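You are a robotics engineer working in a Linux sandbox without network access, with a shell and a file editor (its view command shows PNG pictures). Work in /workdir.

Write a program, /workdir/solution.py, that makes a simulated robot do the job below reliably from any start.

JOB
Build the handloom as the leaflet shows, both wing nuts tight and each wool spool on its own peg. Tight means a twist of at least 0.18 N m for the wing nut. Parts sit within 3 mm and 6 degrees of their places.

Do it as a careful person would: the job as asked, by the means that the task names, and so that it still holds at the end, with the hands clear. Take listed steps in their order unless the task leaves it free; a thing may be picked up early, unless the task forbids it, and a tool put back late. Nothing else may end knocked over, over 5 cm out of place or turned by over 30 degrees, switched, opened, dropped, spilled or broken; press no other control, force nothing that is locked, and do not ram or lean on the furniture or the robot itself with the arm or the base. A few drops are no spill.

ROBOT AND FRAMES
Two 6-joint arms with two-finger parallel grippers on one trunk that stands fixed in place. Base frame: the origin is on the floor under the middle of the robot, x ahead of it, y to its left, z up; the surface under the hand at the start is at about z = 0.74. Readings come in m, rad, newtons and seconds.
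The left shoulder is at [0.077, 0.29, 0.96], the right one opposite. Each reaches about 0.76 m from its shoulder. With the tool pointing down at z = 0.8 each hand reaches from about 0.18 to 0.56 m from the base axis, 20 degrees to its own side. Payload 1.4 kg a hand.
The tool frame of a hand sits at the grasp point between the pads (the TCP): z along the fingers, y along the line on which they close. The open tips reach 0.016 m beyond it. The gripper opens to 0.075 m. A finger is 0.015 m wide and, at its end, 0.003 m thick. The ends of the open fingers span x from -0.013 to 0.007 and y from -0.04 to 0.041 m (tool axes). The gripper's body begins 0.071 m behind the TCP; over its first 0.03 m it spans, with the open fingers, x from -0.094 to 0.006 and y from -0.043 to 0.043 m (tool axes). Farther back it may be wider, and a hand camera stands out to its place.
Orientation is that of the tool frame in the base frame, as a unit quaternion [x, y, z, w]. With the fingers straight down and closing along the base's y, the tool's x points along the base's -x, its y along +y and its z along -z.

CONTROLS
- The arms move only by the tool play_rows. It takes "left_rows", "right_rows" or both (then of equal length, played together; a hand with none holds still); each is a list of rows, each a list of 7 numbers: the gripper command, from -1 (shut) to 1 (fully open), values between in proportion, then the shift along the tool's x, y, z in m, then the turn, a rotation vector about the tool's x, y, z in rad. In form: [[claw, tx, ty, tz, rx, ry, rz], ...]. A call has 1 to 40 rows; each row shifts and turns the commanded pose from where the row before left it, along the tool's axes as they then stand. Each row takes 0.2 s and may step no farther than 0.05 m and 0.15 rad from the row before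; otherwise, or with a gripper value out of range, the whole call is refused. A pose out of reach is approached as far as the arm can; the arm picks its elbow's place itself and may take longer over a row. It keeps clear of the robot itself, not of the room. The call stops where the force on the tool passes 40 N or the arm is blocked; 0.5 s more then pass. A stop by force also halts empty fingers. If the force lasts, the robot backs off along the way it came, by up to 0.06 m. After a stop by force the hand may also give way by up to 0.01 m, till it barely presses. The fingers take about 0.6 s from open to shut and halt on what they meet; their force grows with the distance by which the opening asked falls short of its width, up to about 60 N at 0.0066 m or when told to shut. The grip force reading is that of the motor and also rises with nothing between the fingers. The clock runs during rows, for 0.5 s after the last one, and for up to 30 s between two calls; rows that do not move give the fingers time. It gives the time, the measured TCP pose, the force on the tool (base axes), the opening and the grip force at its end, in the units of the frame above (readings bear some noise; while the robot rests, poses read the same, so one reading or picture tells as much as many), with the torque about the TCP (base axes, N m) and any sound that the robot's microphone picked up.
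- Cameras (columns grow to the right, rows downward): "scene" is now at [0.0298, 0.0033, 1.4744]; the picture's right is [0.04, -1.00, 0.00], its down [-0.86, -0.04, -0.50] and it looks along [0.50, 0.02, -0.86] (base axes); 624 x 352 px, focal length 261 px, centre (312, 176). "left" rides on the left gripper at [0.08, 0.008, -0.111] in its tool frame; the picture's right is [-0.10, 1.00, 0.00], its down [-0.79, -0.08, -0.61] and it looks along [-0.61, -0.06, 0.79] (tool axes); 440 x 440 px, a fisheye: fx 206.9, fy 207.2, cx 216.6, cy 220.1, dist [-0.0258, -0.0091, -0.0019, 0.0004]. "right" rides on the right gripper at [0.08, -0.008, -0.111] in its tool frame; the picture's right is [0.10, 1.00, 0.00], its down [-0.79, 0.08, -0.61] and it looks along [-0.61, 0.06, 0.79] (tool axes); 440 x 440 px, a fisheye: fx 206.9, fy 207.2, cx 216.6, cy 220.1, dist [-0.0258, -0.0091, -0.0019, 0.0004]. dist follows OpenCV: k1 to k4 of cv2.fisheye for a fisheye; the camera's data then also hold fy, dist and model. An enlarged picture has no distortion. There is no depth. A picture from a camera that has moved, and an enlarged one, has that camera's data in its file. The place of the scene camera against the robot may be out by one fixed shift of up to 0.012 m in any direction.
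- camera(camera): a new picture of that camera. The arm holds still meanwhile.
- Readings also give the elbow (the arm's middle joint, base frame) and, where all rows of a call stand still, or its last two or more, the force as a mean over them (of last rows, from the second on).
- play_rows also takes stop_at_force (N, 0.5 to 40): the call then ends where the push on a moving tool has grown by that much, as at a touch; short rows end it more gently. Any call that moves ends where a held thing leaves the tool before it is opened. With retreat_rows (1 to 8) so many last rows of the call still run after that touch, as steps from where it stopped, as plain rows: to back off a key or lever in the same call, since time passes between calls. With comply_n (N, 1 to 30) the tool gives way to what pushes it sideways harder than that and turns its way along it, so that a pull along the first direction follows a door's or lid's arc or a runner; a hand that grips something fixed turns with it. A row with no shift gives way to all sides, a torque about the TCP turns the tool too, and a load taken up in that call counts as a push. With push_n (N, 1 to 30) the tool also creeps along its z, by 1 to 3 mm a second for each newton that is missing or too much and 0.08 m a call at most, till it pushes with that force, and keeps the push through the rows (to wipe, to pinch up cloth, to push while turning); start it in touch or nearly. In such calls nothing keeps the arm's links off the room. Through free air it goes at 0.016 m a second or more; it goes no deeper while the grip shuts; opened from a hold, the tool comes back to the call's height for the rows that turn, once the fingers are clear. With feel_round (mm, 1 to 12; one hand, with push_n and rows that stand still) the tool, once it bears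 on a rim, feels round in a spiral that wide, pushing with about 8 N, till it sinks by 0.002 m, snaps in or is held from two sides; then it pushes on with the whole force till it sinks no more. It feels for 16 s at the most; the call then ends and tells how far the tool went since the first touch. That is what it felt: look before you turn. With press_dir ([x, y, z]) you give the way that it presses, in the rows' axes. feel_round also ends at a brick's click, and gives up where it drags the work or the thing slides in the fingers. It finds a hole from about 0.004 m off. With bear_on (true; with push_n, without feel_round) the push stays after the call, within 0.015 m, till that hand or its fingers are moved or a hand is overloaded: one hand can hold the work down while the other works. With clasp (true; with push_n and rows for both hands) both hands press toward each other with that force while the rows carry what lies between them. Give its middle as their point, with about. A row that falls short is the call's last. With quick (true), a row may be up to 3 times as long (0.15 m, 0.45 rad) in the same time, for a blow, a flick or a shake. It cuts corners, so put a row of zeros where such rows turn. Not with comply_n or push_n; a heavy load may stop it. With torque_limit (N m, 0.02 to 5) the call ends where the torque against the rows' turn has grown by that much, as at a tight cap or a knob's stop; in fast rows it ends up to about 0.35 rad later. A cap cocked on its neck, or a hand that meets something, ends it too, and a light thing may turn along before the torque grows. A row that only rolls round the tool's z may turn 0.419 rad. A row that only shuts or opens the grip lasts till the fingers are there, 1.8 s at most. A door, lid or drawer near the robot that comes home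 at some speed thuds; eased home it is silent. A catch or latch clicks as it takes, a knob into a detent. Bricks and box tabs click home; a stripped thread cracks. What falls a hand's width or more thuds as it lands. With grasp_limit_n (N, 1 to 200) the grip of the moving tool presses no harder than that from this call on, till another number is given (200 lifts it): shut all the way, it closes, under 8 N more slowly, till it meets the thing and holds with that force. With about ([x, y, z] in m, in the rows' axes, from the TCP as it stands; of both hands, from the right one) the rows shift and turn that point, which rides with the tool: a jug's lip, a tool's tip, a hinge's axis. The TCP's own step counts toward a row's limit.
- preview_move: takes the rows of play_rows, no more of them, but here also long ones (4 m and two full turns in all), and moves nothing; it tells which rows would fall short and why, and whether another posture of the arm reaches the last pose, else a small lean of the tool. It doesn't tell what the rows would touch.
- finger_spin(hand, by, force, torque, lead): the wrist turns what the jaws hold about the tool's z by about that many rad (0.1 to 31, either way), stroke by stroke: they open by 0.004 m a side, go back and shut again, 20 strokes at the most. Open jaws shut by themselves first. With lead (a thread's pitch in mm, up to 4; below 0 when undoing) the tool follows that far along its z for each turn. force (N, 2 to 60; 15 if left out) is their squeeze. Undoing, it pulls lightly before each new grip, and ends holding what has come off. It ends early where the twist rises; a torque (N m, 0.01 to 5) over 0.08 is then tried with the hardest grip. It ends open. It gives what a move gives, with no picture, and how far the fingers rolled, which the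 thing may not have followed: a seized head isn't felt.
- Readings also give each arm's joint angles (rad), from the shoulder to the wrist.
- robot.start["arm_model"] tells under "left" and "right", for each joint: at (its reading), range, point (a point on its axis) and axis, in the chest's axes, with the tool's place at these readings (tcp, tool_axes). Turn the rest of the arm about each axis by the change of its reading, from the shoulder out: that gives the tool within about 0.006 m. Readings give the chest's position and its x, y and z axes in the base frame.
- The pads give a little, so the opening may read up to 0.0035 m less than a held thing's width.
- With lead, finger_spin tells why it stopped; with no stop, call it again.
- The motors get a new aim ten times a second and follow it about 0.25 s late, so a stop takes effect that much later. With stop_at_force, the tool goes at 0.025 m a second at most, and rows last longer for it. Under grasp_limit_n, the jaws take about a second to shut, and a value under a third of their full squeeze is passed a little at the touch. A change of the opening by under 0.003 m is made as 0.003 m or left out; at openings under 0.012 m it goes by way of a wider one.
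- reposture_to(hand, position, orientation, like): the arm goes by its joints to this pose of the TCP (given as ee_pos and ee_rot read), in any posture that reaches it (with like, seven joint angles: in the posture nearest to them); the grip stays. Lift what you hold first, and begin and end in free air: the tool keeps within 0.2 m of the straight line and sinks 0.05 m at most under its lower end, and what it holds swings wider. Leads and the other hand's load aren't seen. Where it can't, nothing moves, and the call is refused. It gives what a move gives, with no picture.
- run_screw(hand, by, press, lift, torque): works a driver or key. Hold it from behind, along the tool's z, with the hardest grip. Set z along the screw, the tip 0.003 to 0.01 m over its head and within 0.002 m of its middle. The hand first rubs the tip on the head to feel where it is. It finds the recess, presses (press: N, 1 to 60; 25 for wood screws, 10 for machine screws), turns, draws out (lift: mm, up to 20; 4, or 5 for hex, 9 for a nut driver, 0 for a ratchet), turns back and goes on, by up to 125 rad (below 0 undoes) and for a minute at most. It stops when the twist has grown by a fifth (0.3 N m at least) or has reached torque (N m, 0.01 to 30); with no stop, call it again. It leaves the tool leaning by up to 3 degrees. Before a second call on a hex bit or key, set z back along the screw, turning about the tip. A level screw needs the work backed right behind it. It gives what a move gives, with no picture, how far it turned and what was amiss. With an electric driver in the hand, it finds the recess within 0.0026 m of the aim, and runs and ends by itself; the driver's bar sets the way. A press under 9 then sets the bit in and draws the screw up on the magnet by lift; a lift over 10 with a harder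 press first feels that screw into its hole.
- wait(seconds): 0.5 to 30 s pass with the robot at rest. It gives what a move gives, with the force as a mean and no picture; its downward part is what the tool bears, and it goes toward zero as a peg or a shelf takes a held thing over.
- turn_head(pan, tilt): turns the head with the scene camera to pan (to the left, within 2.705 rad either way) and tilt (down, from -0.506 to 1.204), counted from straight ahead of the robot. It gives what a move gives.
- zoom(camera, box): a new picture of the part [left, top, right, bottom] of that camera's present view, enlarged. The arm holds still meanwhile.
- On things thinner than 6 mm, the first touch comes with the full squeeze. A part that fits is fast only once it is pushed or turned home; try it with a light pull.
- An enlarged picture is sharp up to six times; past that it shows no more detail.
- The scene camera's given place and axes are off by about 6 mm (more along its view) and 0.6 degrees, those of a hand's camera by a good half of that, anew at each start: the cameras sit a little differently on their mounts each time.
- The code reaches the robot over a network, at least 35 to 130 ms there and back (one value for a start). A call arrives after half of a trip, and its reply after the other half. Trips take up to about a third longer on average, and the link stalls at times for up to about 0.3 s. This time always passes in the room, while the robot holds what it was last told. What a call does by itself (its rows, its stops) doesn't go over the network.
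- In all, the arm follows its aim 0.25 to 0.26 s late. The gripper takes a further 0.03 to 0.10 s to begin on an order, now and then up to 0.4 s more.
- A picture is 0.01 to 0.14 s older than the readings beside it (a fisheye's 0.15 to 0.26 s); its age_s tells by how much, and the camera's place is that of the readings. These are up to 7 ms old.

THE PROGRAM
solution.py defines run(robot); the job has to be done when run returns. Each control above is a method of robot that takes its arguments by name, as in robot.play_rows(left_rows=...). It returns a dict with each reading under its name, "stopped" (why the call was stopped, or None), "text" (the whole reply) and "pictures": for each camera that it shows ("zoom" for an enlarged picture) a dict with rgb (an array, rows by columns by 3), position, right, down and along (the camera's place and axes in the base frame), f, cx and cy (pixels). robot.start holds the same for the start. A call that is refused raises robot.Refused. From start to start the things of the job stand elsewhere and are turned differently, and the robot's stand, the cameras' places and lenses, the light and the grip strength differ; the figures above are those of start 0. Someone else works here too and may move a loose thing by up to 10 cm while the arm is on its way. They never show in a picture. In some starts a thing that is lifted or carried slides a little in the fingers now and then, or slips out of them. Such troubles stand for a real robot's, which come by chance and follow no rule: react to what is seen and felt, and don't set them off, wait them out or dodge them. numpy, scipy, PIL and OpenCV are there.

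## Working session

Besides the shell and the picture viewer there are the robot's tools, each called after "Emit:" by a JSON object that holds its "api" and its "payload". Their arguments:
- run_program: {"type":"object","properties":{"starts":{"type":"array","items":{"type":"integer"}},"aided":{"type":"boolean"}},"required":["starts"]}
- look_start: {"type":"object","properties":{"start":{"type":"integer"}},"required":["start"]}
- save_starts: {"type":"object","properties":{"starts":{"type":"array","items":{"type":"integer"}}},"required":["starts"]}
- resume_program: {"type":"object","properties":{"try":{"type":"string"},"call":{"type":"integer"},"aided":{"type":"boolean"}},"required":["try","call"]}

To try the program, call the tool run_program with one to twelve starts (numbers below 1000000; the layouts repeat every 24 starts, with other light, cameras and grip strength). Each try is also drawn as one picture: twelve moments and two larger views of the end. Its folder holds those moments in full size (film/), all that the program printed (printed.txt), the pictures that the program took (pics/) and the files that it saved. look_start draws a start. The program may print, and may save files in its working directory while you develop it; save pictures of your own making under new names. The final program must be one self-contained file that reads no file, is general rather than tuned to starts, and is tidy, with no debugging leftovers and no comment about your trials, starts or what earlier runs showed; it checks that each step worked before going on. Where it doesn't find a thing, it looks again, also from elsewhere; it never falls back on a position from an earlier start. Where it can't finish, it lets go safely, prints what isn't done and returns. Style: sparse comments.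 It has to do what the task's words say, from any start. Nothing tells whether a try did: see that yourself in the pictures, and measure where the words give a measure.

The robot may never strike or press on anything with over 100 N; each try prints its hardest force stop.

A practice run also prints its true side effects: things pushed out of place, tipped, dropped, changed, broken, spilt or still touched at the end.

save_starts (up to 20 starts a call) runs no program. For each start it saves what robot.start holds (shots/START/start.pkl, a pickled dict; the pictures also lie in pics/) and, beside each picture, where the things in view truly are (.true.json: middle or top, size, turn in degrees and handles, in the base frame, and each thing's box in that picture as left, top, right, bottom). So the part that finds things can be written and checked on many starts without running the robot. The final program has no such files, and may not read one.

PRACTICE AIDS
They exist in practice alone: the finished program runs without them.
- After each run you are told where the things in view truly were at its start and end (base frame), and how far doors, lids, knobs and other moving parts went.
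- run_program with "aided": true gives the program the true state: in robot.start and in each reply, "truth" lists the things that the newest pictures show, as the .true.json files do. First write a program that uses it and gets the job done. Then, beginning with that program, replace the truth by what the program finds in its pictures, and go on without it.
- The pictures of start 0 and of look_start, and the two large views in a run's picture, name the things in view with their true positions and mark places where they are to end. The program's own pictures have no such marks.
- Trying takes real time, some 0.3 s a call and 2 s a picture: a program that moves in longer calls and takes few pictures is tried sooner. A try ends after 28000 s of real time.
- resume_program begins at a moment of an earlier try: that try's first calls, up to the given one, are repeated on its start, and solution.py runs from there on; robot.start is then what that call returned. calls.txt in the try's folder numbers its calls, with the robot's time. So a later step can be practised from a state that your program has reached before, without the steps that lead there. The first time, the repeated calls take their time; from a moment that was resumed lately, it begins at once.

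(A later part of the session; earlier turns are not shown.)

```bash
cd /workdir && ls -la . src old/src_v2 x && wc -l src/*.py old/src_v2/*.py hook.py dev.py && cat src/a_geom.py src/b_kit.py
```

```text
.:
total 156
drwxr-xr-x 12 agent agent  4096 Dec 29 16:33 .
drwxr-xr-x 22 root  root   4096 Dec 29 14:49 ..
drwxr-xr-x  2 agent agent  4096 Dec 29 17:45 __pycache__
-rw-r--r--  1 agent agent   362 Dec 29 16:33 crop.py
-rw-r--r--  1 agent agent  2625 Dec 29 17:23 dev.py
-rw-r--r--  1 agent agent  2684 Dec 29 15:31 dimfit.py
-rw-r--r--  1 agent agent  7049 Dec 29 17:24 hook.py
-rw-r--r--  1 agent agent  1487 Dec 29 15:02 kin.py
-rwxr-xr-x  1 agent agent   241 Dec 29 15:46 mk.sh
-rw-r--r--  1 agent agent   525 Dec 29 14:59 mont.py
drwxr-xr-x  2 agent agent  4096 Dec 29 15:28 mos
-rw-r--r--  1 agent agent  1150 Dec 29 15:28 mosaic.py
drwxr-xr-x  4 agent agent  4096 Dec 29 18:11 old
drwxr-xr-x  2 agent agent  4096 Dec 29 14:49 pics
-rwxr-xr-x  1 agent agent   116 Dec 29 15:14 py
drwxr-xr-x 50 agent agent  4096 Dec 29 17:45 runs
drwxr-xr-x 26 agent agent  4096 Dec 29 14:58 shots
-rw-r--r--  1 agent agent 62086 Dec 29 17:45 solution.py
drwxr-xr-x  2 agent agent  4096 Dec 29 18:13 src
drwxr-xr-x  3 agent agent  4096 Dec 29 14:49 start0
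-rw-r--r--  1 agent agent   698 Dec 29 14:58 tab.py
drwxr-xr-x  2 agent agent  4096 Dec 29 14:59 v
drwxr-xr-x  2 agent agent  4096 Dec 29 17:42 x

old/src_v2:
total 76
drwxr-xr-x 2 agent agent  4096 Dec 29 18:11 .
drwxr-xr-x 4 agent agent  4096 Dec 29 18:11 ..
-rw-r--r-- 1 agent agent  6488 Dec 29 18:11 a_geom.py
-rw-r--r-- 1 agent agent  4761 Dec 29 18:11 b_kit.py
-rw-r--r-- 1 agent agent 10873 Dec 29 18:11 c_vision.py
-rw-r--r-- 1 agent agent 12226 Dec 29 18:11 d_arm.py
-rw-r--r-- 1 agent agent  5547 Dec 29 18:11 e_plan.py
-rw-r--r-- 1 agent agent  5599 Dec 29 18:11 f_cell.py
-rw-r--r-- 1 agent agent  2627 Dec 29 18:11 g_parts.py
-rw-r--r-- 1 agent agent  5368 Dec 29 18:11 h_job.py

src:
total 76
drwxr-xr-x  2 agent agent  4096 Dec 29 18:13 .
drwxr-xr-x 12 agent agent  4096 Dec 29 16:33 ..
-rw-r--r--  1 agent agent  6667 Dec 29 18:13 a_geom.py
-rw-r--r--  1 agent agent  4880 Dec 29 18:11 b_kit.py
-rw-r--r--  1 agent agent 11953 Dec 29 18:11 c_vision.py
-rw-r--r--  1 agent agent 12226 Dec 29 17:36 d_arm.py
-rw-r--r--  1 agent agent  5951 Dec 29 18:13 e_plan.py
-rw-r--r--  1 agent agent  4005 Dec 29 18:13 f_parts.py
-rw-r--r--  1 agent agent  5204 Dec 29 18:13 g_survey.py
-rw-r--r--  1 agent agent  5368 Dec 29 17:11 h_job.py

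x:
total 44
drwxr-xr-x  2 agent agent 4096 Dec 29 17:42 .
drwxr-xr-x 12 agent agent 4096 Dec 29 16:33 ..
-rw-r--r--  1 agent agent  244 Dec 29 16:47 e1.py
-rw-r--r--  1 agent agent 2001 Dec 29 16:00 e2.py
-rw-r--r--  1 agent agent  956 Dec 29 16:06 e3.py
-rw-r--r--  1 agent agent 1312 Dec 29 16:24 e4.py
-rw-r--r--  1 agent agent 1174 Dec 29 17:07 e5.py
-rw-r--r--  1 agent agent  877 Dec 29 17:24 e6.py
-rw-r--r--  1 agent agent 1463 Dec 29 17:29 e7.py
-rw-r--r--  1 agent agent 1654 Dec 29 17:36 e8.py
-rw-r--r--  1 agent agent 1548 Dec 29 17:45 e9.py
   179 src/a_geom.py
    80 src/b_kit.py
   272 src/c_vision.py
   232 src/d_arm.py
   122 src/e_plan.py
    74 src/f_parts.py
   110 src/g_survey.py
   115 src/h_job.py
   172 old/src_v2/a_geom.py
    79 old/src_v2/b_kit.py
   247 old/src_v2/c_vision.py
   232 old/src_v2/d_arm.py
   110 old/src_v2/e_plan.py
   110 old/src_v2/f_cell.py
    51 old/src_v2/g_parts.py
   115 old/src_v2/h_job.py
   121 hook.py
    44 dev.py
  2465 total
import copy
import itertools

import cv2
import numpy as np
from scipy.optimize import linear_sum_assignment
from scipy.sparse.csgraph import dijkstra
from scipy.spatial import ConvexHull
from scipy.spatial.transform import Rotation

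MM = 1e-3
DEG = np.pi / 180
EX, EY, EZ = np.eye(3)


# ---------------------------------------------------------------- poses

def skew(v):
    return np.cross(np.eye(3), np.asarray(v, float)[..., None, :])


def rot(v):
    a = np.linalg.norm(v, axis=-1)[..., None, None] + 1e-12
    K = skew(v) / a
    return np.eye(3) + np.sin(a) * K + (1 - np.cos(a)) * K @ K


def rotvec(R):
    return Rotation.from_matrix(R).as_rotvec()


def pose(p=(0, 0, 0), R=None, yaw=0.0):
    R = rot(np.multiply.outer(yaw, EZ)) if R is None else R
    T = np.zeros(np.broadcast_shapes(np.shape(p)[:-1], R.shape[:-2]) + (4, 4))
    T[..., :3, :3], T[..., :3, 3], T[..., 3, 3] = R, p, 1
    return T


def inv(T):
    R = T[..., :3, :3].swapaxes(-1, -2)
    return pose(-(R @ T[..., :3, 3:])[..., 0], R)


def apply(T, P):
    return np.asarray(P) @ T[:3, :3].T + T[:3, 3]


def moved(T, d):
    """T shifted by d[:3] and turned about its own origin by d[3:], in world axes."""
    return pose(T[..., :3, 3] + d[..., :3], rot(d[..., 3:]) @ T[..., :3, :3])


def between(A, B):
    turn = rotvec(B[..., :3, :3] @ A[..., :3, :3].swapaxes(-1, -2))
    return np.concatenate([B[..., :3, 3] - A[..., :3, 3], turn], -1)


def turned(axis, angle, about=(0, 0, 0)):
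    R = rot(np.multiply.outer(angle, axis))
    return pose(about - R @ about, R)


def yaws(n):
    return turned(EZ, np.arange(n) * 2 * np.pi / n)


def raised(T, dz):
    return pose(np.multiply.outer(dz, EZ)) @ T


def yaw_of(T):
    return np.arctan2(T[1, 0], T[0, 0])


def tilt_of(T):
    return np.arccos(np.clip(T[2, 2], -1, 1))


def wrap(a, period=2 * np.pi):
    return (a + period / 2) % period - period / 2


def norm(v):
    return float(np.linalg.norm(v))


# ---------------------------------------------------------------- shapes (sizes in mm)

def box(x0, x1, y0, y1, z0, z1):
    return np.array(list(itertools.product((x0, x1), (y0, y1), (z0, z1))), float)


def squares(*profile):
    return np.vstack([box(-side / 2, side / 2, -side / 2, side / 2, z, z)[::2] for side, z in profile])


def lathe(profile, x=0.0, y=0.0, n=24):
    a = np.arange(n) * 2 * np.pi / n
    return np.vstack([np.c_[x + r * np.cos(a), y + r * np.sin(a), np.full(n, z)] for r, z in profile])


def pierced(x0, x1, y0, y1, z0, z1, hx, hys, side):
    """A slab with square holes in a row along y, as boxes."""
    h = side / 2
    cuts = [y0] + [y + s for y in hys for s in (-h, h)] + [y1]
    return ([box(x0, hx - h, y0, y1, z0, z1), box(hx + h, x1, y0, y1, z0, z1)]
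            + [box(hx - h, hx + h, a, b, z0, z1) for a, b in zip(cuts[::2], cuts[1::2])])


class Shape:
    """A union of convex solids, with points along the edges that a camera can see."""

    def __init__(self, solids, rims=(), step=1.5, hidden=(), skin=None, grow=0.0):
        planes, edges, faces = [], [], []
        for k, pts in enumerate(list(solids) + list(hidden)):
            hull = ConvexHull(pts * MM)
            eq = hull.equations
            planes.append(eq[np.unique(eq.round(5) + 0.0, axis=0, return_index=True)[1]])
            faces += list(hull.points[hull.simplices])
            for i, near in enumerate(hull.neighbors if k < len(solids) else ()):
                for j in near:
                    if j > i and eq[i, :3] @ eq[j, :3] < 0.9999:
                        a, b = hull.points[np.intersect1d(hull.simplices[i], hull.simplices[j])]
                        edges.append((a, b, eq[i, :3], eq[j, :3]))
        for x, y, z, r in rims:
            ring = lathe([(r, z)], x, y) * MM
            edges += [(a, b, EZ, EZ) for a, b in zip(ring, np.roll(ring, 1, 0))]
        self.planes, self.grow = np.vstack(planes), grow * MM
        self.first = np.cumsum([0] + [len(p) for p in planes[:-1]])
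        self.solids = [pts * MM for pts in list(solids) + list(hidden)]
        self.corners = np.vstack(self.solids)
        self.middle = (self.corners.min(0) + self.corners.max(0)) / 2
        self.half = self.corners.max(0) - self.middle
        self.radius = np.linalg.norm(self.corners - self.middle, axis=1).max()
        if skin:
            self.skin = self.cover(faces, skin * MM)
        rows = []
        for a, b, n1, n2 in edges:
            n = max(1, round(norm(b - a) / (step * MM)))
            rows += [np.r_[a + (b - a) * (i + 0.5) / n, (b - a) / n, n1, n2] for i in range(n)]
        P, T, N1, N2 = np.split(np.array(rows).reshape(-1, 12), 4, axis=1)
        cos = (N1 * N2).sum(1)
        rim = cos > 0.9999
        side1, side2, beyond = (self.distance(P + d * 2e-4) < 0 for d in (N1 - N2, N2 - N1, N1 + N2))
        hollow = beyond & (side1 != side2) & (abs(cos) < 0.1)
        N1, N2 = np.where((hollow & side1)[:, None], -N1, N1), np.where((hollow & side2)[:, None], -N2, N2)
        keep = rim | hollow | ~(side1 | side2 | beyond)
        self.P, self.T, self.N1, self.N2 = P[keep], T[keep], N1[keep], N2[keep]
        self.rim, self.hollow, self.sharp = rim[keep], hollow[keep], cos[keep] < 0.6
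        self.rank = np.arange(len(self.P)) * 0.6180339887 % 1

    def cover(self, faces, step):
        """Points about a step apart all over the faces."""
        P = [self.corners]
        for face in faces:
            n = int(2 * np.ptp(face, axis=0).max() / step) + 1
            a, b = np.array(np.triu_indices(n + 1)) / n
            P.append(np.c_[a, b - a, 1 - b] @ face)
        P = np.vstack(P)
        P = P[np.unique(np.rint((P - self.middle) / step), axis=0, return_index=True)[1]]
        return P[self.distance(P) > -0.5 * MM]

    def distance(self, P):
        """A lower bound on the distance of points (in the shape's frame) from it."""
        d = P @ self.planes[:, :3].T + self.planes[:, 3]
        return np.maximum.reduceat(d, self.first, axis=1).min(1)

    def hides(self, eye, P, grow=0.0):
        d = P - eye
        t = np.clip(d @ (self.middle - eye) / (d * d).sum(1), 0, 1)
        near = np.flatnonzero(np.linalg.norm(eye + t[:, None] * d - self.middle, axis=1) < self.radius + grow)
        out = np.zeros(len(P), bool)
        if len(near):
            rate = d[near] @ self.planes[:, :3].T
            t = (grow - self.planes[:, :3] @ eye - self.planes[:, 3]) / np.where(abs(rate) < 1e-12, 1e-12, rate)
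            enter = np.maximum.reduceat(np.where(rate < 0, t, 0), self.first, axis=1)
            leave = np.minimum.reduceat(np.where(rate >= 0, t, 1), self.first, axis=1)
            out[near] = (enter < leave).any(1)
        return out


# ---------------------------------------------------------------- the kit
# Each part's frame has z up and x away from the robot, as it stands in the finished loom.

TABLE, FLOOR = 0.74, 0.746
POSTS, PEGS = (-100, 100), (-99, -33, 33, 99)


def kit_shapes():
    def section(side, z0, z1):
        return squares((side, z0), (side, z1 - 1.5), (side - 2.1, z1))

    def prong(back, face):
        return np.vstack([box(back, face, -8, 8, 7.4, 18.1), box(back, face + 1.6 * np.sign(back - face), -8, 8, 7.4, 20.7)])

    def bar(half):
        return lathe([(4.7, -half), (4.7, half)], n=16)

    a = np.arange(16) * np.pi / 8
    oval = np.c_[9 * np.cos(a), 5.25 * np.sin(a)] @ rot(EZ * 54 * DEG)[:2, :2].T + [13.2, 10.7]
    wing = np.vstack([np.c_[oval[:, 0], np.full(16, y), oval[:, 1]] for y in (-1.8, 1.8)])
    slope = rot(EY * 30 * DEG)
    return {
        "base": Shape(pierced(-75, 75, -135, 135, 0, 25.7, 40, POSTS, 16.8)
                      + [lathe([(3.9, 25.7), (3.9, 54.5), (2.6, 55.8)], -46.1, y) for y in PEGS]),
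        "post": Shape([squares((13.8, 0), (15.8, 1.5), (15.8, 19.6)), section(25.7, 19.6, 33.7), section(21, 33.7, 104),
                       section(15.7, 104, 168), lathe([(3.9, 168), (3.9, 196.8), (3, 198)])], step=1, skin=4),
        "lower beam": Shape(pierced(-17, 17, -125, 125, 0, 21.7, 0, POSTS, 22.6), skin=6),
        "top beam": Shape([box(-17, 17, -125, 125, 0, 15.8)], [(0, y, 15.8, 5.1) for y in POSTS], skin=6),
        "bracket": Shape(pierced(-15.9, 15.9, -15.9, 15.9, 0, 15.6, 0, (0,), 16.8)
                         + [box(-50, -15.9, -8, 8, 0, 7.4), prong(-22.2, -27.3), prong(-50, -43.3)], step=1, skin=4),
        "rod": Shape([lathe([(6, -125), (7, -124), (7, 124), (6, 125)])[:, [1, 2, 0]]], skin=5),
        "spool": Shape([lathe([(14.3, 1.9), (18.6, 8), (18.6, 42), (14.3, 48.1)], n=32), lathe([(14, 0), (14, 50)], n=32)],
                       [(0, 0, 48.9, 4.6)], step=1, skin=5),
        "nut": Shape([lathe([(8.6, 0), (8.6, 10.7)]), wing, wing * [-1, 1, 1]], [(0, 0, 10.7, 4.3)], step=1, skin=3),
        "tray": Shape([box(25.2, 144.9, -222, -178.1, 6, 26.4)] + [box(28, 139.6, y - 4.8, y + 4.8, 6, 13.5) for y in (-75, 75)]
                      + [box(x - 4.7, x + 4.7, -333, -307, 6, 15.3) for x in (-75.5, 75.5)], step=2),
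        "rim": Shape([bar(335)[:, [0, 2, 1]] + [x, 0, 9.1] for x in (-170.8, 170.8)]
                     + [bar(140)[:, [2, 0, 1]] + [0, y, 9.1] for y in (-366, 366)], step=5,
                     hidden=[lathe([(4.7, 0), (4.7, 13.8)], x * (140 + 31 * np.cos(t)), y * (335 + 31 * np.sin(t)), 8)
                             for x in (-1, 1) for y in (-1, 1) for t in np.arange(1, 5) * np.pi / 10]),
        "floor": Shape([], hidden=[box(-172, 172, -367, 367, 0, 6)]),
        "leaflet": Shape([box(0, 2, -211, 211, 3, 303) @ slope.T, box(-0.6, 0, -163, -38.5, 14, 82.5) @ slope.T], step=3,
                         hidden=[np.vstack([box(20, 195, -205, 205, 0, 1), box(150, 151, -205, 205, 240, 241)])]),
    }


SHAPES = kit_shapes()


# ---------------------------------------------------------------- the robot's shape

def finger(side):
    def section(z, x, inner, outer, taper=0.0):
        return np.array([[6.2 - (z - 14) / 55, inner, z], [6.2 - (z - 14) / 55, outer, z],
                         [x, inner * 0.65, z], [x, outer - taper, z]]) * [1, side, 1]

    cuts = [section(14, -5.3, 0, 2.8, 1.1), section(-12.5, -29, 1.4, 7.2, 0.9), section(-28, -43, 2.7, 13.3, 0.7),
            section(-48, -66, 4, 25), section(-56, -94, 4, 29), section(-74, -94, 4, 29)]
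    pieces = [np.vstack(pair) for pair in zip(cuts, cuts[1:])]
    return (Shape(pieces[:2], step=0.7, skin=2.5, grow=0.8), Shape([], hidden=pieces[2:], skin=7, grow=2))


def hand(side):
    """The gripper's body, and its camera, which sits towards `side` of the tool's y."""
    body = [box(-94, 6, -45, 45, -91, -66), lathe([(30, -91), (30, -200)], -44, 0, 12), box(-95, -70, -17, 17, -121, -91)]
    cube = box(-11, 11, -11, 11, -24, -2) @ rot(EY * -38 * DEG).T + [80, 8 * side, -111]
    stalk = np.vstack([box(-20, -19, -4, 4, -130, -120), box(80, 81, 8 * side - 4, 8 * side + 4, -127, -118)])
    return Shape([], hidden=body, skin=8, grow=2), Shape([], hidden=[cube, stalk], skin=5, grow=2)


# Upper arm, forearm and wrist, from the shoulder, with the upper arm upright and the rest level.
LINKS = [Shape([], hidden=solids, skin=18, grow=10) for solids in (
    [box(-15, 55, -38, 38, 140, 300)],
    [box(-15, 70, -38, 38, 230, 355), box(60, 290, -32, 32, 294, 356)],
    [box(240, 345, -38, 38, 290, 358), box(295, 373, -33, 33, 355, 422)])]
FINGERS = {side: finger(side) for side in (1, -1)}
STAND = Shape([], hidden=[box(-300, 160, -425, 425, 700, 893)] + [lathe([(68, 880), (68, 1010)], 60, y, 12) for y in (-300, 300)])
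TABLETOP = Shape([], hidden=[box(150, 1000, -800, 800, 700, TABLE / MM)])
```

```bash
cd /workdir && cat src/c_vision.py src/d_arm.py
```

```text
# ---------------------------------------------------------------- pictures and model fitting

class Node:
    """A frame in the world model; it may carry a shape and ride on another node."""

    def __init__(self, name, T, shape=None, parent=None):
        self.name, self.shape, self.parent = name, shape, parent
        self.T, self.points, self.match = T, 0.0, 0.0

    @property
    def T(self):
        return self.local if self.parent is None else self.parent.T @ self.local

    @T.setter
    def T(self, T):
        self.local = T if self.parent is None else inv(self.parent.T) @ T

    def ride(self, parent):
        T = self.T
        self.parent = parent
        self.T = T

    def chain(self):
        return [self] + (self.parent.chain() if self.parent else [])

    @property
    def p(self):
        return self.T[:3, 3]


def camera_pose(pic):
    axes = np.c_[pic["right"], pic["down"], pic["along"]]
    return pose(pic["position"], Rotation.from_matrix(axes).as_matrix())


class View:
    """A picture, taken from the node `eye`."""

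    def __init__(self, pic, eye):
        self.eye = eye
        self.rgb = np.asarray(pic["rgb"], np.float32)
        self.f = np.array([pic["f"], pic.get("fy", pic["f"])])
        self.c = np.array([pic["cx"], pic["cy"]]) - 0.5
        self.dist = pic.get("dist")
        self.size = np.array(self.rgb.shape[1::-1])
        self.maps = {}

    def project(self, P):
        C = apply(inv(self.eye.T), P)
        if self.dist is None:
            return C[..., :2] / np.maximum(C[..., 2:], 1e-3) * self.f + self.c
        r = np.linalg.norm(C[..., :2], axis=-1, keepdims=True) + 1e-12
        a = np.arctan2(r, C[..., 2:])
        a2 = np.minimum(a, 1.3) ** 2
        return C[..., :2] / r * a * np.polyval(np.r_[self.dist[::-1], 1], a2) * self.f + self.c

    def slope(self, P):
        """Pixels and their derivative by the points' places."""
        uv = self.project(P)
        return uv, np.stack([self.project(P + e * 1e-5) - uv for e in np.eye(3)], -1) * 1e5

    def ray(self, uv):
        xy = (np.asarray(uv, float) - self.c) / self.f
        if self.dist is not None:
            r = np.linalg.norm(xy, axis=-1, keepdims=True) + 1e-12
            a = r
            for _ in range(6):
                a = r / np.polyval(np.r_[self.dist[::-1], 1], a * a)
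            xy = xy / r * np.tan(a)
        return np.concatenate([xy, np.ones_like(xy[..., :1])], -1) @ self.eye.T[:3, :3].T

    def on_level(self, uv, z):
        d = self.ray(uv)
        return self.eye.p + d * (z - self.eye.p[2]) / d[..., 2:]

    def inside(self, uv, margin=4):
        ok = ((uv > margin) & (uv < self.size - 1 - margin)).all(-1)
        if self.dist is not None:
            ok &= np.linalg.norm(uv - self.size / 2, axis=-1) < self.size[0] / 2 - 6 - margin
        return ok

    def sample(self, uv, image=None):
        uv = np.asarray(uv, np.float32)
        flat = uv.reshape(-1, 2)
        grid = np.resize(flat, ((len(flat) + 999) // 1000, 1000, 2))
        out = cv2.remap(self.rgb if image is None else image, grid, None, cv2.INTER_LINEAR,
                        borderMode=cv2.BORDER_REPLICATE)
        return out.reshape(grid.shape[0] * 1000, -1)[:len(flat)].reshape(uv.shape[:-1] + (-1,))

    def edge_map(self, slack):
        """Edge strength for eight directions, spread over `slack` pixels."""
        if slack not in self.maps:
            img = cv2.GaussianBlur(self.rgb, (0, 0), 0.9)
            level = img.mean(2) + 40
            gx, gy = (cv2.Sobel(img, cv2.CV_32F, a, 1 - a) / 8 for a in (1, 0))
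            disc = cv2.getStructuringElement(cv2.MORPH_ELLIPSE, (2 * slack + 1,) * 2)
            layers = []
            for a in np.arange(8) * np.pi / 8:
                c, s = np.float32(np.cos(a)), np.float32(np.sin(a))
                g = np.linalg.norm(gx * c + gy * s, axis=2) - 1.5 * np.linalg.norm(gy * c - gx * s, axis=2)
                g = np.tanh(np.maximum(g / level - 0.015, 0) / 0.08)
                layers.append(cv2.GaussianBlur(cv2.dilate(g, disc), (0, 0), 0.5 * slack + 0.5))
            self.maps[slack] = np.array(layers)
        return self.maps[slack]


def overhead(views, low, high):
    """The views redrawn as one that looks straight down from their place, at 1 mm a pixel between two corners."""
    eye = views[0].eye
    rows, columns = np.rint((np.array(high) - low) / MM).astype(int)
    cy, cx = (high - eye.p[:2]) / MM
    down = Node("overhead", pose(eye.p, -np.eye(3)[[1, 0, 2]]), parent=eye)
    top = View({"rgb": np.zeros((rows, columns, 3)), "f": (eye.p[2] - FLOOR) / MM, "cx": cx, "cy": cy}, down)
    P = top.on_level(np.stack(np.meshgrid(np.arange(columns), np.arange(rows)), -1), FLOOR)
    top.rgb = views[0].sample(views[0].project(P))
    for view in views[1:]:
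        uv = view.project(P)
        inside = view.inside(uv, 1)
        top.rgb[inside] = view.sample(uv[inside])
    return top


def silhouette(view, nodes):
    mask = np.zeros(view.rgb.shape[:2], np.uint8)
    for node in nodes:
        for solid in node.shape.solids:
            uv = view.project(apply(node.T, solid)).clip(-5000, 5000)
            cv2.fillConvexPoly(mask, cv2.convexHull(np.rint(uv).astype(np.int32)), 1)
    return mask


def outline(view, nodes, blockers=(), spacing=4.0):
    """The visible edge points of nodes: per node, local points, tangents and weights."""
    out = []
    eye = view.eye.p
    for node in nodes:
        s, T = node.shape, node.T
        sight = apply(inv(T), eye) - s.P
        sight /= np.linalg.norm(sight, axis=1, keepdims=True)
        f1, f2 = (sight * s.N1).sum(1), (sight * s.N2).sum(1)
        contour = (f1 * f2 < 0) & ~s.hollow
        i = np.flatnonzero(contour | ((s.sharp | s.rim) & (np.minimum(f1, f2) > 0.05)))
        uv = view.project(apply(T, s.P[i]))
        length = np.linalg.norm(view.project(apply(T, s.P[i] + s.T[i])) - uv, axis=1)
        i = i[view.inside(uv) & (s.rank[i] < length / spacing)]
        P = apply(T, s.P[i] + np.where(s.rim[i, None], 1e-3, 3e-4) * (s.N1[i] + s.N2[i] + sight[i]))
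        for other in {node, *blockers}:
            if len(i):
                back = inv(other.T)
                seen = ~other.shape.hides(apply(back, eye), apply(back, P), other.shape.grow * (other is not node))
                i, P = i[seen], P[seen]
        if len(i):
            out.append((node, s.P[i], s.T[i], np.where(contour[i] | s.rim[i], 1.0, 0.5)))
    return out


def image_edges(view, P, T):
    uv, J = view.slope(P)
    t = np.einsum("nij,nj->ni", J, T)
    t /= np.linalg.norm(t, axis=1, keepdims=True) + 1e-12
    return uv, J, t, t[:, ::-1] * [-1, 1]


def nearest_edge(view, uv, t, n, reach):
    """Offset along n, in pixels, of the best edge within reach, and how clear it is."""
    s = np.arange(-int(reach) - 3, int(reach) + 4)
    at = uv[:, None, None] + s[:, None, None] * n[:, None, None] + np.array([-1.5, 0, 1.5])[:, None] * t[:, None, None]
    line = view.sample(at).mean(2)
    g = np.linalg.norm(line[:, 2:] - line[:, :-2], axis=2) / 2
    lo, mid, hi = g[:, :-2], g[:, 1:-1], g[:, 2:]
    clear = np.tanh(np.maximum(mid / (line[:, 2:-2].mean(2) + 40) - 0.015, 0) / 0.1)
    at = s[2:-2] + 0.5 * (hi - lo) / np.maximum(2 * mid - lo - hi, 1e-6)
    merit = ((mid >= lo) & (mid > hi)) * clear * np.exp(-0.5 * np.minimum(abs(at) / (0.7 * reach), 9) ** 2)
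    pick = np.arange(len(uv)), merit.argmax(1)
    found = merit[pick] > 0.03
    return np.where(found, at[pick], 0), found * clear[pick]


def spread(xy, z, tilt, yaw):
    """Standard deviations of a pose: mm and degrees."""
    return np.array([xy * MM, xy * MM, z * MM, tilt * DEG, tilt * DEG, yaw * DEG])


def fit(views, nodes, free, blockers=(), reaches=(5, 3, 2, 1.5), trust=None):
    """Move the `free` nodes (node: deviations, or a 6 x k basis) till the nodes' edges lie on the pictures'.

    Each node seen gets the number of its visible edge points and the share that match; gives the free ones' covariances.
    """
    order = sorted(free, key=lambda n: len(n.chain()))
    basis = [np.diag(free[n]) if np.ndim(free[n]) == 1 else free[n] for n in order]
    ends = np.cumsum([0] + [b.shape[1] for b in basis])
    x = np.zeros(ends[-1])
    H = np.eye(len(x))
    for node in nodes:
        node.points = node.match = 0.0
    for turn, reach in enumerate(reaches):
        if turn in (0, 2):
            seen = [(v, *o) for v in views for o in outline(v, nodes, blockers)]
        if not seen:
            break
        rows, gaps, weights, owners = [], [], [], []
        for view, node, P, T, w in seen:
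            P = apply(node.T, P)
            uv, J, t, n = image_edges(view, P, T @ node.T[:3, :3].T)
            gap, clear = nearest_edge(view, uv, t, n, reach)
            g = np.einsum("ni,nij->nj", n, J)
            A = np.zeros((len(P), len(x)))
            for k, other in enumerate(order):
                sign = (other in node.chain()) - (other in view.eye.chain())
                if sign:
                    A[:, ends[k]:ends[k + 1]] = sign * np.c_[g, np.cross(P - other.p, g)] @ basis[k]
            floor = (trust or {}).get(node, 0.15 * MM) * np.linalg.norm(g, axis=1)
            rows.append(A)
            gaps.append(gap)
            weights.append(w * clear / (0.4 ** 2 + floor ** 2) / 3)
            owners.append((node, w, clear, np.maximum(1.2, 2.5 * floor)))
        A, gap, w = np.vstack(rows), np.concatenate(gaps), np.concatenate(weights)
        dx = np.zeros_like(x)
        for scale in (reach, reach, 0.6 * reach, 0.4 * reach, 0.4 * reach):
            ww = w / (1 + ((gap - A @ dx) / scale) ** 2) ** 2
            H = A.T @ (A * ww[:, None]) + np.eye(len(x))
            dx = np.linalg.solve(H, A.T @ (ww * gap) - x)
        x += dx
        for k, node in enumerate(order):
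            node.T = moved(node.T, basis[k] @ dx[ends[k]:ends[k + 1]])
        sums = {}
        left = np.split(abs(gap - A @ dx), np.cumsum([len(g) for g in gaps])[:-1])
        for (node, w, clear, near), r in zip(owners, left):
            sums[node] = sums.get(node, 0) + np.array([w.sum(), w[(r < near) & (clear > 0.15)].sum()])
        for node, (points, good) in sums.items():
            node.points, node.match = points, good / points
    cov = np.linalg.inv(H)
    return {node: b @ cov[i:j, i:j] @ b.T for node, b, i, j in zip(order, basis, ends, ends[1:])}


def agreement(nodes):
    return sum(n.points * n.match for n in nodes) / (sum(n.points for n in nodes) + 10)


def freedom(frame, node, sizes):
    """A basis for the node's motion along and about the axes of a frame, in mm and degrees."""
    R, arm = frame[:3, :3], node.p - frame[:3, 3]
    return np.block([[R * MM, -skew(arm) @ R * DEG], [0 * R, R * DEG]]) * sizes


def sweep(view, nodes, mover, steps, blockers=(), slack=2, about=None, most=350):
    """Try the steps (n x 6) on `mover`, about a point; score how well the nodes' edges meet the picture's."""
    seen = outline(view, nodes, blockers)
    if not seen:
        return np.zeros(len(steps))
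    P = np.vstack([apply(node.T, P) for node, P, _, _ in seen])
    T = np.vstack([T @ node.T[:3, :3].T for node, _, T, _ in seen])
    w = np.concatenate([o[3] for o in seen])
    pick = np.unique(np.linspace(0, len(P) - 1, most).astype(int))
    P, T, w = P[pick], T[pick], w[pick]
    uv, J, _, n = image_edges(view, P, T)
    arm = P - (mover.p if about is None else about)
    J = np.concatenate([J, np.cross(arm[:, None], J)], 2) * (-1 if mover in view.eye.chain() else 1)
    at = np.rint(uv + (steps @ J.reshape(-1, 6).T).reshape(len(steps), -1, 2)).astype(int).clip(0, view.size - 1)
    layer = np.rint(np.arctan2(n[:, 1], n[:, 0]) * 8 / np.pi).astype(int) % 8
    return view.edge_map(slack)[layer, at[..., 1], at[..., 0]] @ w / w.sum()


def grid(*axes):
    return np.stack(np.meshgrid(*axes, indexing="ij"), -1).reshape(-1, len(axes))


def span(half, step):
    n = int(round(half / step))
    return np.arange(-n, n + 1) * step


# ---------------------------------------------------------------- the arms

JOINTS = [0, 1, 3, 4, 5, 6]
LEVEL = np.array([0, 0, np.pi / 2, 0, np.pi / 2, 0])
FRICTION = np.array([0.005, 0.011, 0.007, 0.008, 0.0055, 0.006])
FULL_GAP = 0.075
PAD = np.array([0.4, 0, 8.5]) * MM


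class Chain:
    """Kinematics of one arm, with a running estimate of how the true tool lies off the joint readings."""

    def __init__(self, model, chest):
        self.zero, self.points = np.array(model["at"])[JOINTS], np.array(model["point"])[JOINTS] + chest
        self.axes = np.array(model["axis"])[JOINTS]
        self.axes /= np.linalg.norm(self.axes, axis=1, keepdims=True)
        self.low, self.high = np.array(model["range"])[JOINTS].T + [[0.14], [-0.14]] * np.array([1, 1, 1, 0.3, 1, 1])
        self.tip = pose(model["tcp"] + chest, Rotation.from_matrix(np.transpose(model["tool_axes"])).as_matrix())
        _, tip, self.points, axes = self.unfold(LEVEL)
        self.zero, self.axes, self.tip = LEVEL, np.rint(axes), pose(tip[:3, 3], np.rint(tip[:3, :3]))
        self.points[:, 1] = self.tip[1, 3] = self.points[0, 1]
        self.shoulder = np.r_[self.points[0, :2], self.points[1, 2]]
        self.wrist = np.r_[self.points[4, :2], self.points[5, 2]]
        self.mean = np.zeros(42)
        self.cov, self.travel = np.eye(42), 0.0

    def unfold(self, q):
        """Each link's motion from the zero posture, the tool's pose, and the joints' places and axes."""
        links, points, axes = [pose(np.zeros(np.shape(q)[:-1] + (3,)))], [], []
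        for j, (point, axis) in enumerate(zip(self.points, self.axes)):
            points.append(links[-1][..., :3, :3] @ point + links[-1][..., :3, 3])
            axes.append(links[-1][..., :3, :3] @ axis)
            links.append(links[-1] @ turned(axis, q[..., j] - self.zero[j], point))
        return links[1:], links[-1] @ self.tip, np.stack(points, -2), np.stack(axes, -2)

    def jacobian(self, q):
        _, T, points, axes = self.unfold(q)
        return np.concatenate([np.cross(axes, T[..., None, :3, 3] - points), axes], -1).swapaxes(-1, -2)

    def joints(self, T):
        """The elbow-up posture for a tool pose as read, and the room in rad that it leaves to the nearest limit."""
        G = T @ inv(self.tip)
        W = G[..., :3, :3] @ self.wrist + G[..., :3, 3] - self.shoulder
        swing = np.arctan2(W[..., 1], W[..., 0])
        M = rot(np.multiply.outer(-swing, EZ)) @ G[..., :3, :3]
        dip = np.arctan2(-M[..., 2, 0], M[..., 0, 0])
        dip = wrap(dip - 1) + 1
        upper, fore = self.points[2] - self.points[1], self.points[3] - self.points[2]
        a, b, last = upper[2], np.hypot(fore[0], fore[2]), self.wrist[0] - self.points[3, 0]
        x = np.hypot(W[..., 0], W[..., 1]) - (self.points[1] - self.shoulder)[0] - last * np.cos(dip)
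        z = W[..., 2] + last * np.sin(dip)
        span = np.hypot(x, z)
        lean = np.arctan2(x, z) - np.arccos(np.clip((a * a + span ** 2 - b * b) / (2 * a * span), -1, 1))
        droop = np.arctan2(a * np.cos(lean) - z, x - a * np.sin(lean)) + np.arctan2(fore[2], fore[0])
        q = LEVEL + np.stack([swing * self.axes[0, 2], lean, droop - lean, dip - droop,
                              np.arcsin(np.clip(M[..., 1, 0], -1, 1)) * self.axes[4, 2],
                              np.arctan2(-M[..., 1, 2], M[..., 1, 1]) * self.axes[5, 0]], -1)
        room = np.minimum(np.minimum(q - self.low, self.high - q).min(-1), 8 * (a + b - span - 0.004))
        return q, room

    def features(self, q):
        """The tool's pose as read, and how each unknown of the error model shifts and turns it."""
        _, T, points, axes = self.unfold(q)
        p, R = T[..., :3, 3], T[..., :3, :3]
        J = np.concatenate([np.cross(axes, p[..., None, :] - points), axes], -1).swapaxes(-1, -2)
        masses = ((1.4, (points[..., 1, :] + points[..., 2, :]) / 2, 1), (1.0, (points[..., 2, :] + points[..., 3, :]) / 2, 2),
                  (0.45, points[..., 4, :], 3), (0.4, points[..., 5, :], 4), (0.6, p + R @ [-0.04, 0, -0.1], 5))
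        load = sum(9.81 * m * (np.arange(6) <= j) * (axes * np.cross(EZ, at[..., None, :] - points)).sum(-1)
                   for m, at, j in masses)
        world, mount = np.zeros_like(J) + np.eye(6), np.zeros_like(J)
        world[..., :3, 3:] = -skew(p - [0.3, 0, 0.8])
        mount[..., :3, :3] = mount[..., 3:, 3:] = R
        by_joint = (np.full(6, 0.03), load * [0.005, 0.005, 0.005, 0.02, 0.02, 0.02], np.tanh(load / 0.05) * 0.005,
                    (q - [0.4, 0.5, 1.4, 0.8, 1.57, 0]) * 0.008)
        return T, np.concatenate([J * k[..., None, :] for k in by_joint]
                                 + [world * spread(12, 5, 0.3, 0.7), mount * spread(1, 1, 0.25, 0.25),
                                    J * 0.002 + np.diag(spread(0.3, 0.3, 0, 0))], -1)

    def tool_at(self, q):
        T, F = self.features(q)
        return moved(T, F @ self.mean)

    def solve(self, T, rounds=4):
        """Joint readings that bring the true tool to T, and their room."""
        q, room = self.joints(T)
        for _ in range(rounds):
            q, room = self.joints(moved(T, -self.features(q)[1] @ self.mean))
        return q, room

    def forget(self):
        """The last six unknowns hold only near one posture."""
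        keep = np.r_[np.ones(36), np.full(6, np.exp(-0.1 - self.travel / 0.5))]
        self.travel = 0.0
        self.mean *= keep
        self.cov = self.cov * np.outer(keep, keep) + np.diag(1 - keep ** 2 + 1e-5)

    def doubt(self, q):
        F = self.features(q)[1]
        return np.linalg.cholesky(F @ self.cov @ F.T)

    def learn(self, q, T, cov):
        """Take in that the tool was seen at T, with this covariance left."""
        read, F = self.features(q)
        before = F @ self.cov @ F.T
        gain = self.cov @ F.T @ np.linalg.inv(before)
        self.mean += gain @ (between(read, T) - F @ self.mean)
        self.cov += gain @ (cov - before) @ gain.T


class Setback(Exception):
    """A step did not go as planned."""


class Arm(Chain):
    def __init__(self, robot, side):
        start = robot.start
        super().__init__(start["arm_model"][side], np.array(start["chest position"]))
        self.robot, self.side, self.out = robot, side, 1 if side == "left" else -1
        self.q = np.array(start["arm_model"][side]["at"])[JOINTS]
        self.gap = start[side + "_finger_gap"]
        self.claw, self.held, self.grasp = 1.0, None, None
        self.aim, self.lag = self.unfold(self.q)[1], np.outer([-1, 1], FRICTION)
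        self.tool = Node("tool", self.aim)
        self.eye = Node("camera", camera_pose(start["pictures"][side]), parent=self.tool)
        self.shell = hand(self.out)
        self.body = [Node("arm", T, shape, self.tool) for shape, T, _ in self.pieces(self.q, self.gap)]
        self.tips = self.body[:2]

    def pieces(self, q, gap):
        """The arm's solids in postures q: shape, poses and the margin to keep round each."""
        links, T = self.unfold(q)[0], self.tool_at(q)
        jaws = {side: T @ pose(np.multiply.outer(side * gap / 2, EY)) for side in (1, -1)}
        return ([(FINGERS[side][k], jaws[side], 3 * k * MM) for k in (0, 1) for side in jaws]
                + [(shape, T, 3 * MM) for shape in self.shell]
                + [(shape, link @ pose(self.shoulder), 8 * MM) for shape, link in zip(LINKS, links[1:])])

    def update(self, q):
        self.travel += norm(q - self.q)
        self.q = q
        self.tool.T = self.tool_at(q)
        for node, (_, T, _) in zip(self.body, self.pieces(q, self.gap)):
            node.T = T

    def read(self, reply):
        self.gap = reply[self.side + "_finger_gap"]
        self.reply = reply
        T = pose(reply[self.side + "_ee_pos"], Rotation.from_quat(reply[self.side + "_ee_rot"]).as_matrix())
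        self.update(self.joints(T)[0])
        return reply

    def play(self, aims, **options):
        """Send the tool through poses, given as the arm reads them."""
        for first in range(0, len(aims), 40):
            rows = []
            for T in aims[first:first + 40]:
                step = inv(self.aim) @ T
                shift, turn = step[:3, 3].round(4), rotvec(step[:3, :3]).round(3)
                rows.append([self.claw] + shift.tolist() + turn.tolist())
                self.aim = self.aim @ pose(shift, rot(turn))
            reply = self.read(self.robot.play_rows(**{self.side + "_rows": rows}, **options))
            if reply["stopped"]:
                self.aim = self.unfold(self.q)[1]
                return reply["stopped"]
        return None

    def follow(self, path, **options):
        """Take the joints through postures, each one's aim running ahead by the lag that its friction causes."""
        last, lead, aims = self.q, self.joints(self.aim)[0] - self.q, []
        for before, q in zip([self.q] + list(path), path):
            going = abs(q - last) > 0.0015
            ahead = np.where(going, np.where(q > last, self.lag[1], self.lag[0]), lead)
            if abs(ahead - lead).max() > 0.004:
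                aims.append(before + ahead)
            last, lead = np.where(going, q, last), ahead
            aims.append(q + lead)
        why = self.play(list(self.unfold(np.array(aims + aims[-1:] * 2))[1]), **options)
        if why or abs(self.q - path[-1]).max() > 0.15:
            raise Setback("the %s arm fell short: %s" % (self.side, why))

    def steps(self, a, b, step):
        """Postures from a to b that move the tool by no more than a step each."""
        T = self.unfold(np.linspace(a, b, 9))[1]
        d = between(T[:-1], T[1:])
        most = max(np.linalg.norm(d[:, :3], axis=1).max() / step, np.linalg.norm(d[:, 3:], axis=1).max() / min(8 * step, 0.1))
        return list(np.linspace(a, b, int(8 * most) + 2)[1:])

    def line(self, A, B, step):
        """Postures that take the true tool straight from A to B."""
        d = between(A, B)
        n = int(max(norm(d[:3]) / step, norm(d[3:]) / min(8 * step, 0.1))) + 1
        Q, room = self.solve(moved(A, np.linspace(0, d, n + 1)[1:]))
        if room.min() < -0.12:
            raise Setback("out of the %s arm's reach" % self.side)
        return list(Q)

    def glide(self, *poses, step=0.008, **options):
        poses = [self.tool.T, *poses]
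        self.follow([q for A, B in zip(poses, poses[1:]) for q in self.line(A, B, step)], **options)

    def approach(self, T, back):
        """Come to T from `back` away with a run-up in every joint, which makes the stop repeatable."""
        start = pose(back) @ T
        Q = np.array([self.solve(start)[0]] + self.line(start, T, 0.0026))
        way = np.where(Q[-1] - Q[0] < -0.003, -1, 1)
        spare = 0.007 * np.clip(np.linspace(1, -0.6, len(Q)), 0, 1)[:, None]
        Q = Q[-1] - way * np.maximum(way * (Q[-1] - Q), spare)
        self.follow(self.line(self.tool.T, start, 0.008)[:-1] + [Q[0]] * 2 + list(Q[1:]))
        miss = 0.55 * (Q[-1] - self.q).clip(-0.02, 0.02)
        self.lag += np.where(np.outer([-1, 1], way) > 0, miss, 0.5 * miss)

    def jaws(self, gap, rows=3, **options):
        self.claw = float(np.clip(2 * gap / FULL_GAP - 1, -1, 1))
        return self.play([self.aim] * rows, **options)

    def flatten(self):
        """The pads keep the held part centred and square; it can only slide and swing in their plane."""
        slid = pose(-PAD) @ self.held.local @ self.grasp @ pose(PAD)
        slid = pose(slid[:3, 3] * [1, 0, 1], rot(rotvec(slid[:3, :3]) * EY))
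        self.held.local = pose(PAD) @ slid @ pose(-PAD) @ inv(self.grasp)

    def pictures(self, *foci):
        """A view from the hand's camera, and an enlarged one round each set of points."""
        views = [View(self.robot.camera(camera=self.side)["pictures"][self.side], self.eye)]
        for focus in foci:
            uv = views[0].project(focus).clip(40, 400)
            half = np.clip(np.ptp(uv, axis=0).max() / 2 + 10, 45, 120)
            middle = ((uv.min(0) + uv.max(0)) / 2).clip(25 + half, 415 - half)
            frame = np.r_[middle - half, middle + half].astype(int).tolist()
            views.append(View(self.robot.zoom(camera=self.side, box=frame)["pictures"]["zoom"], self.eye))
        return views
```

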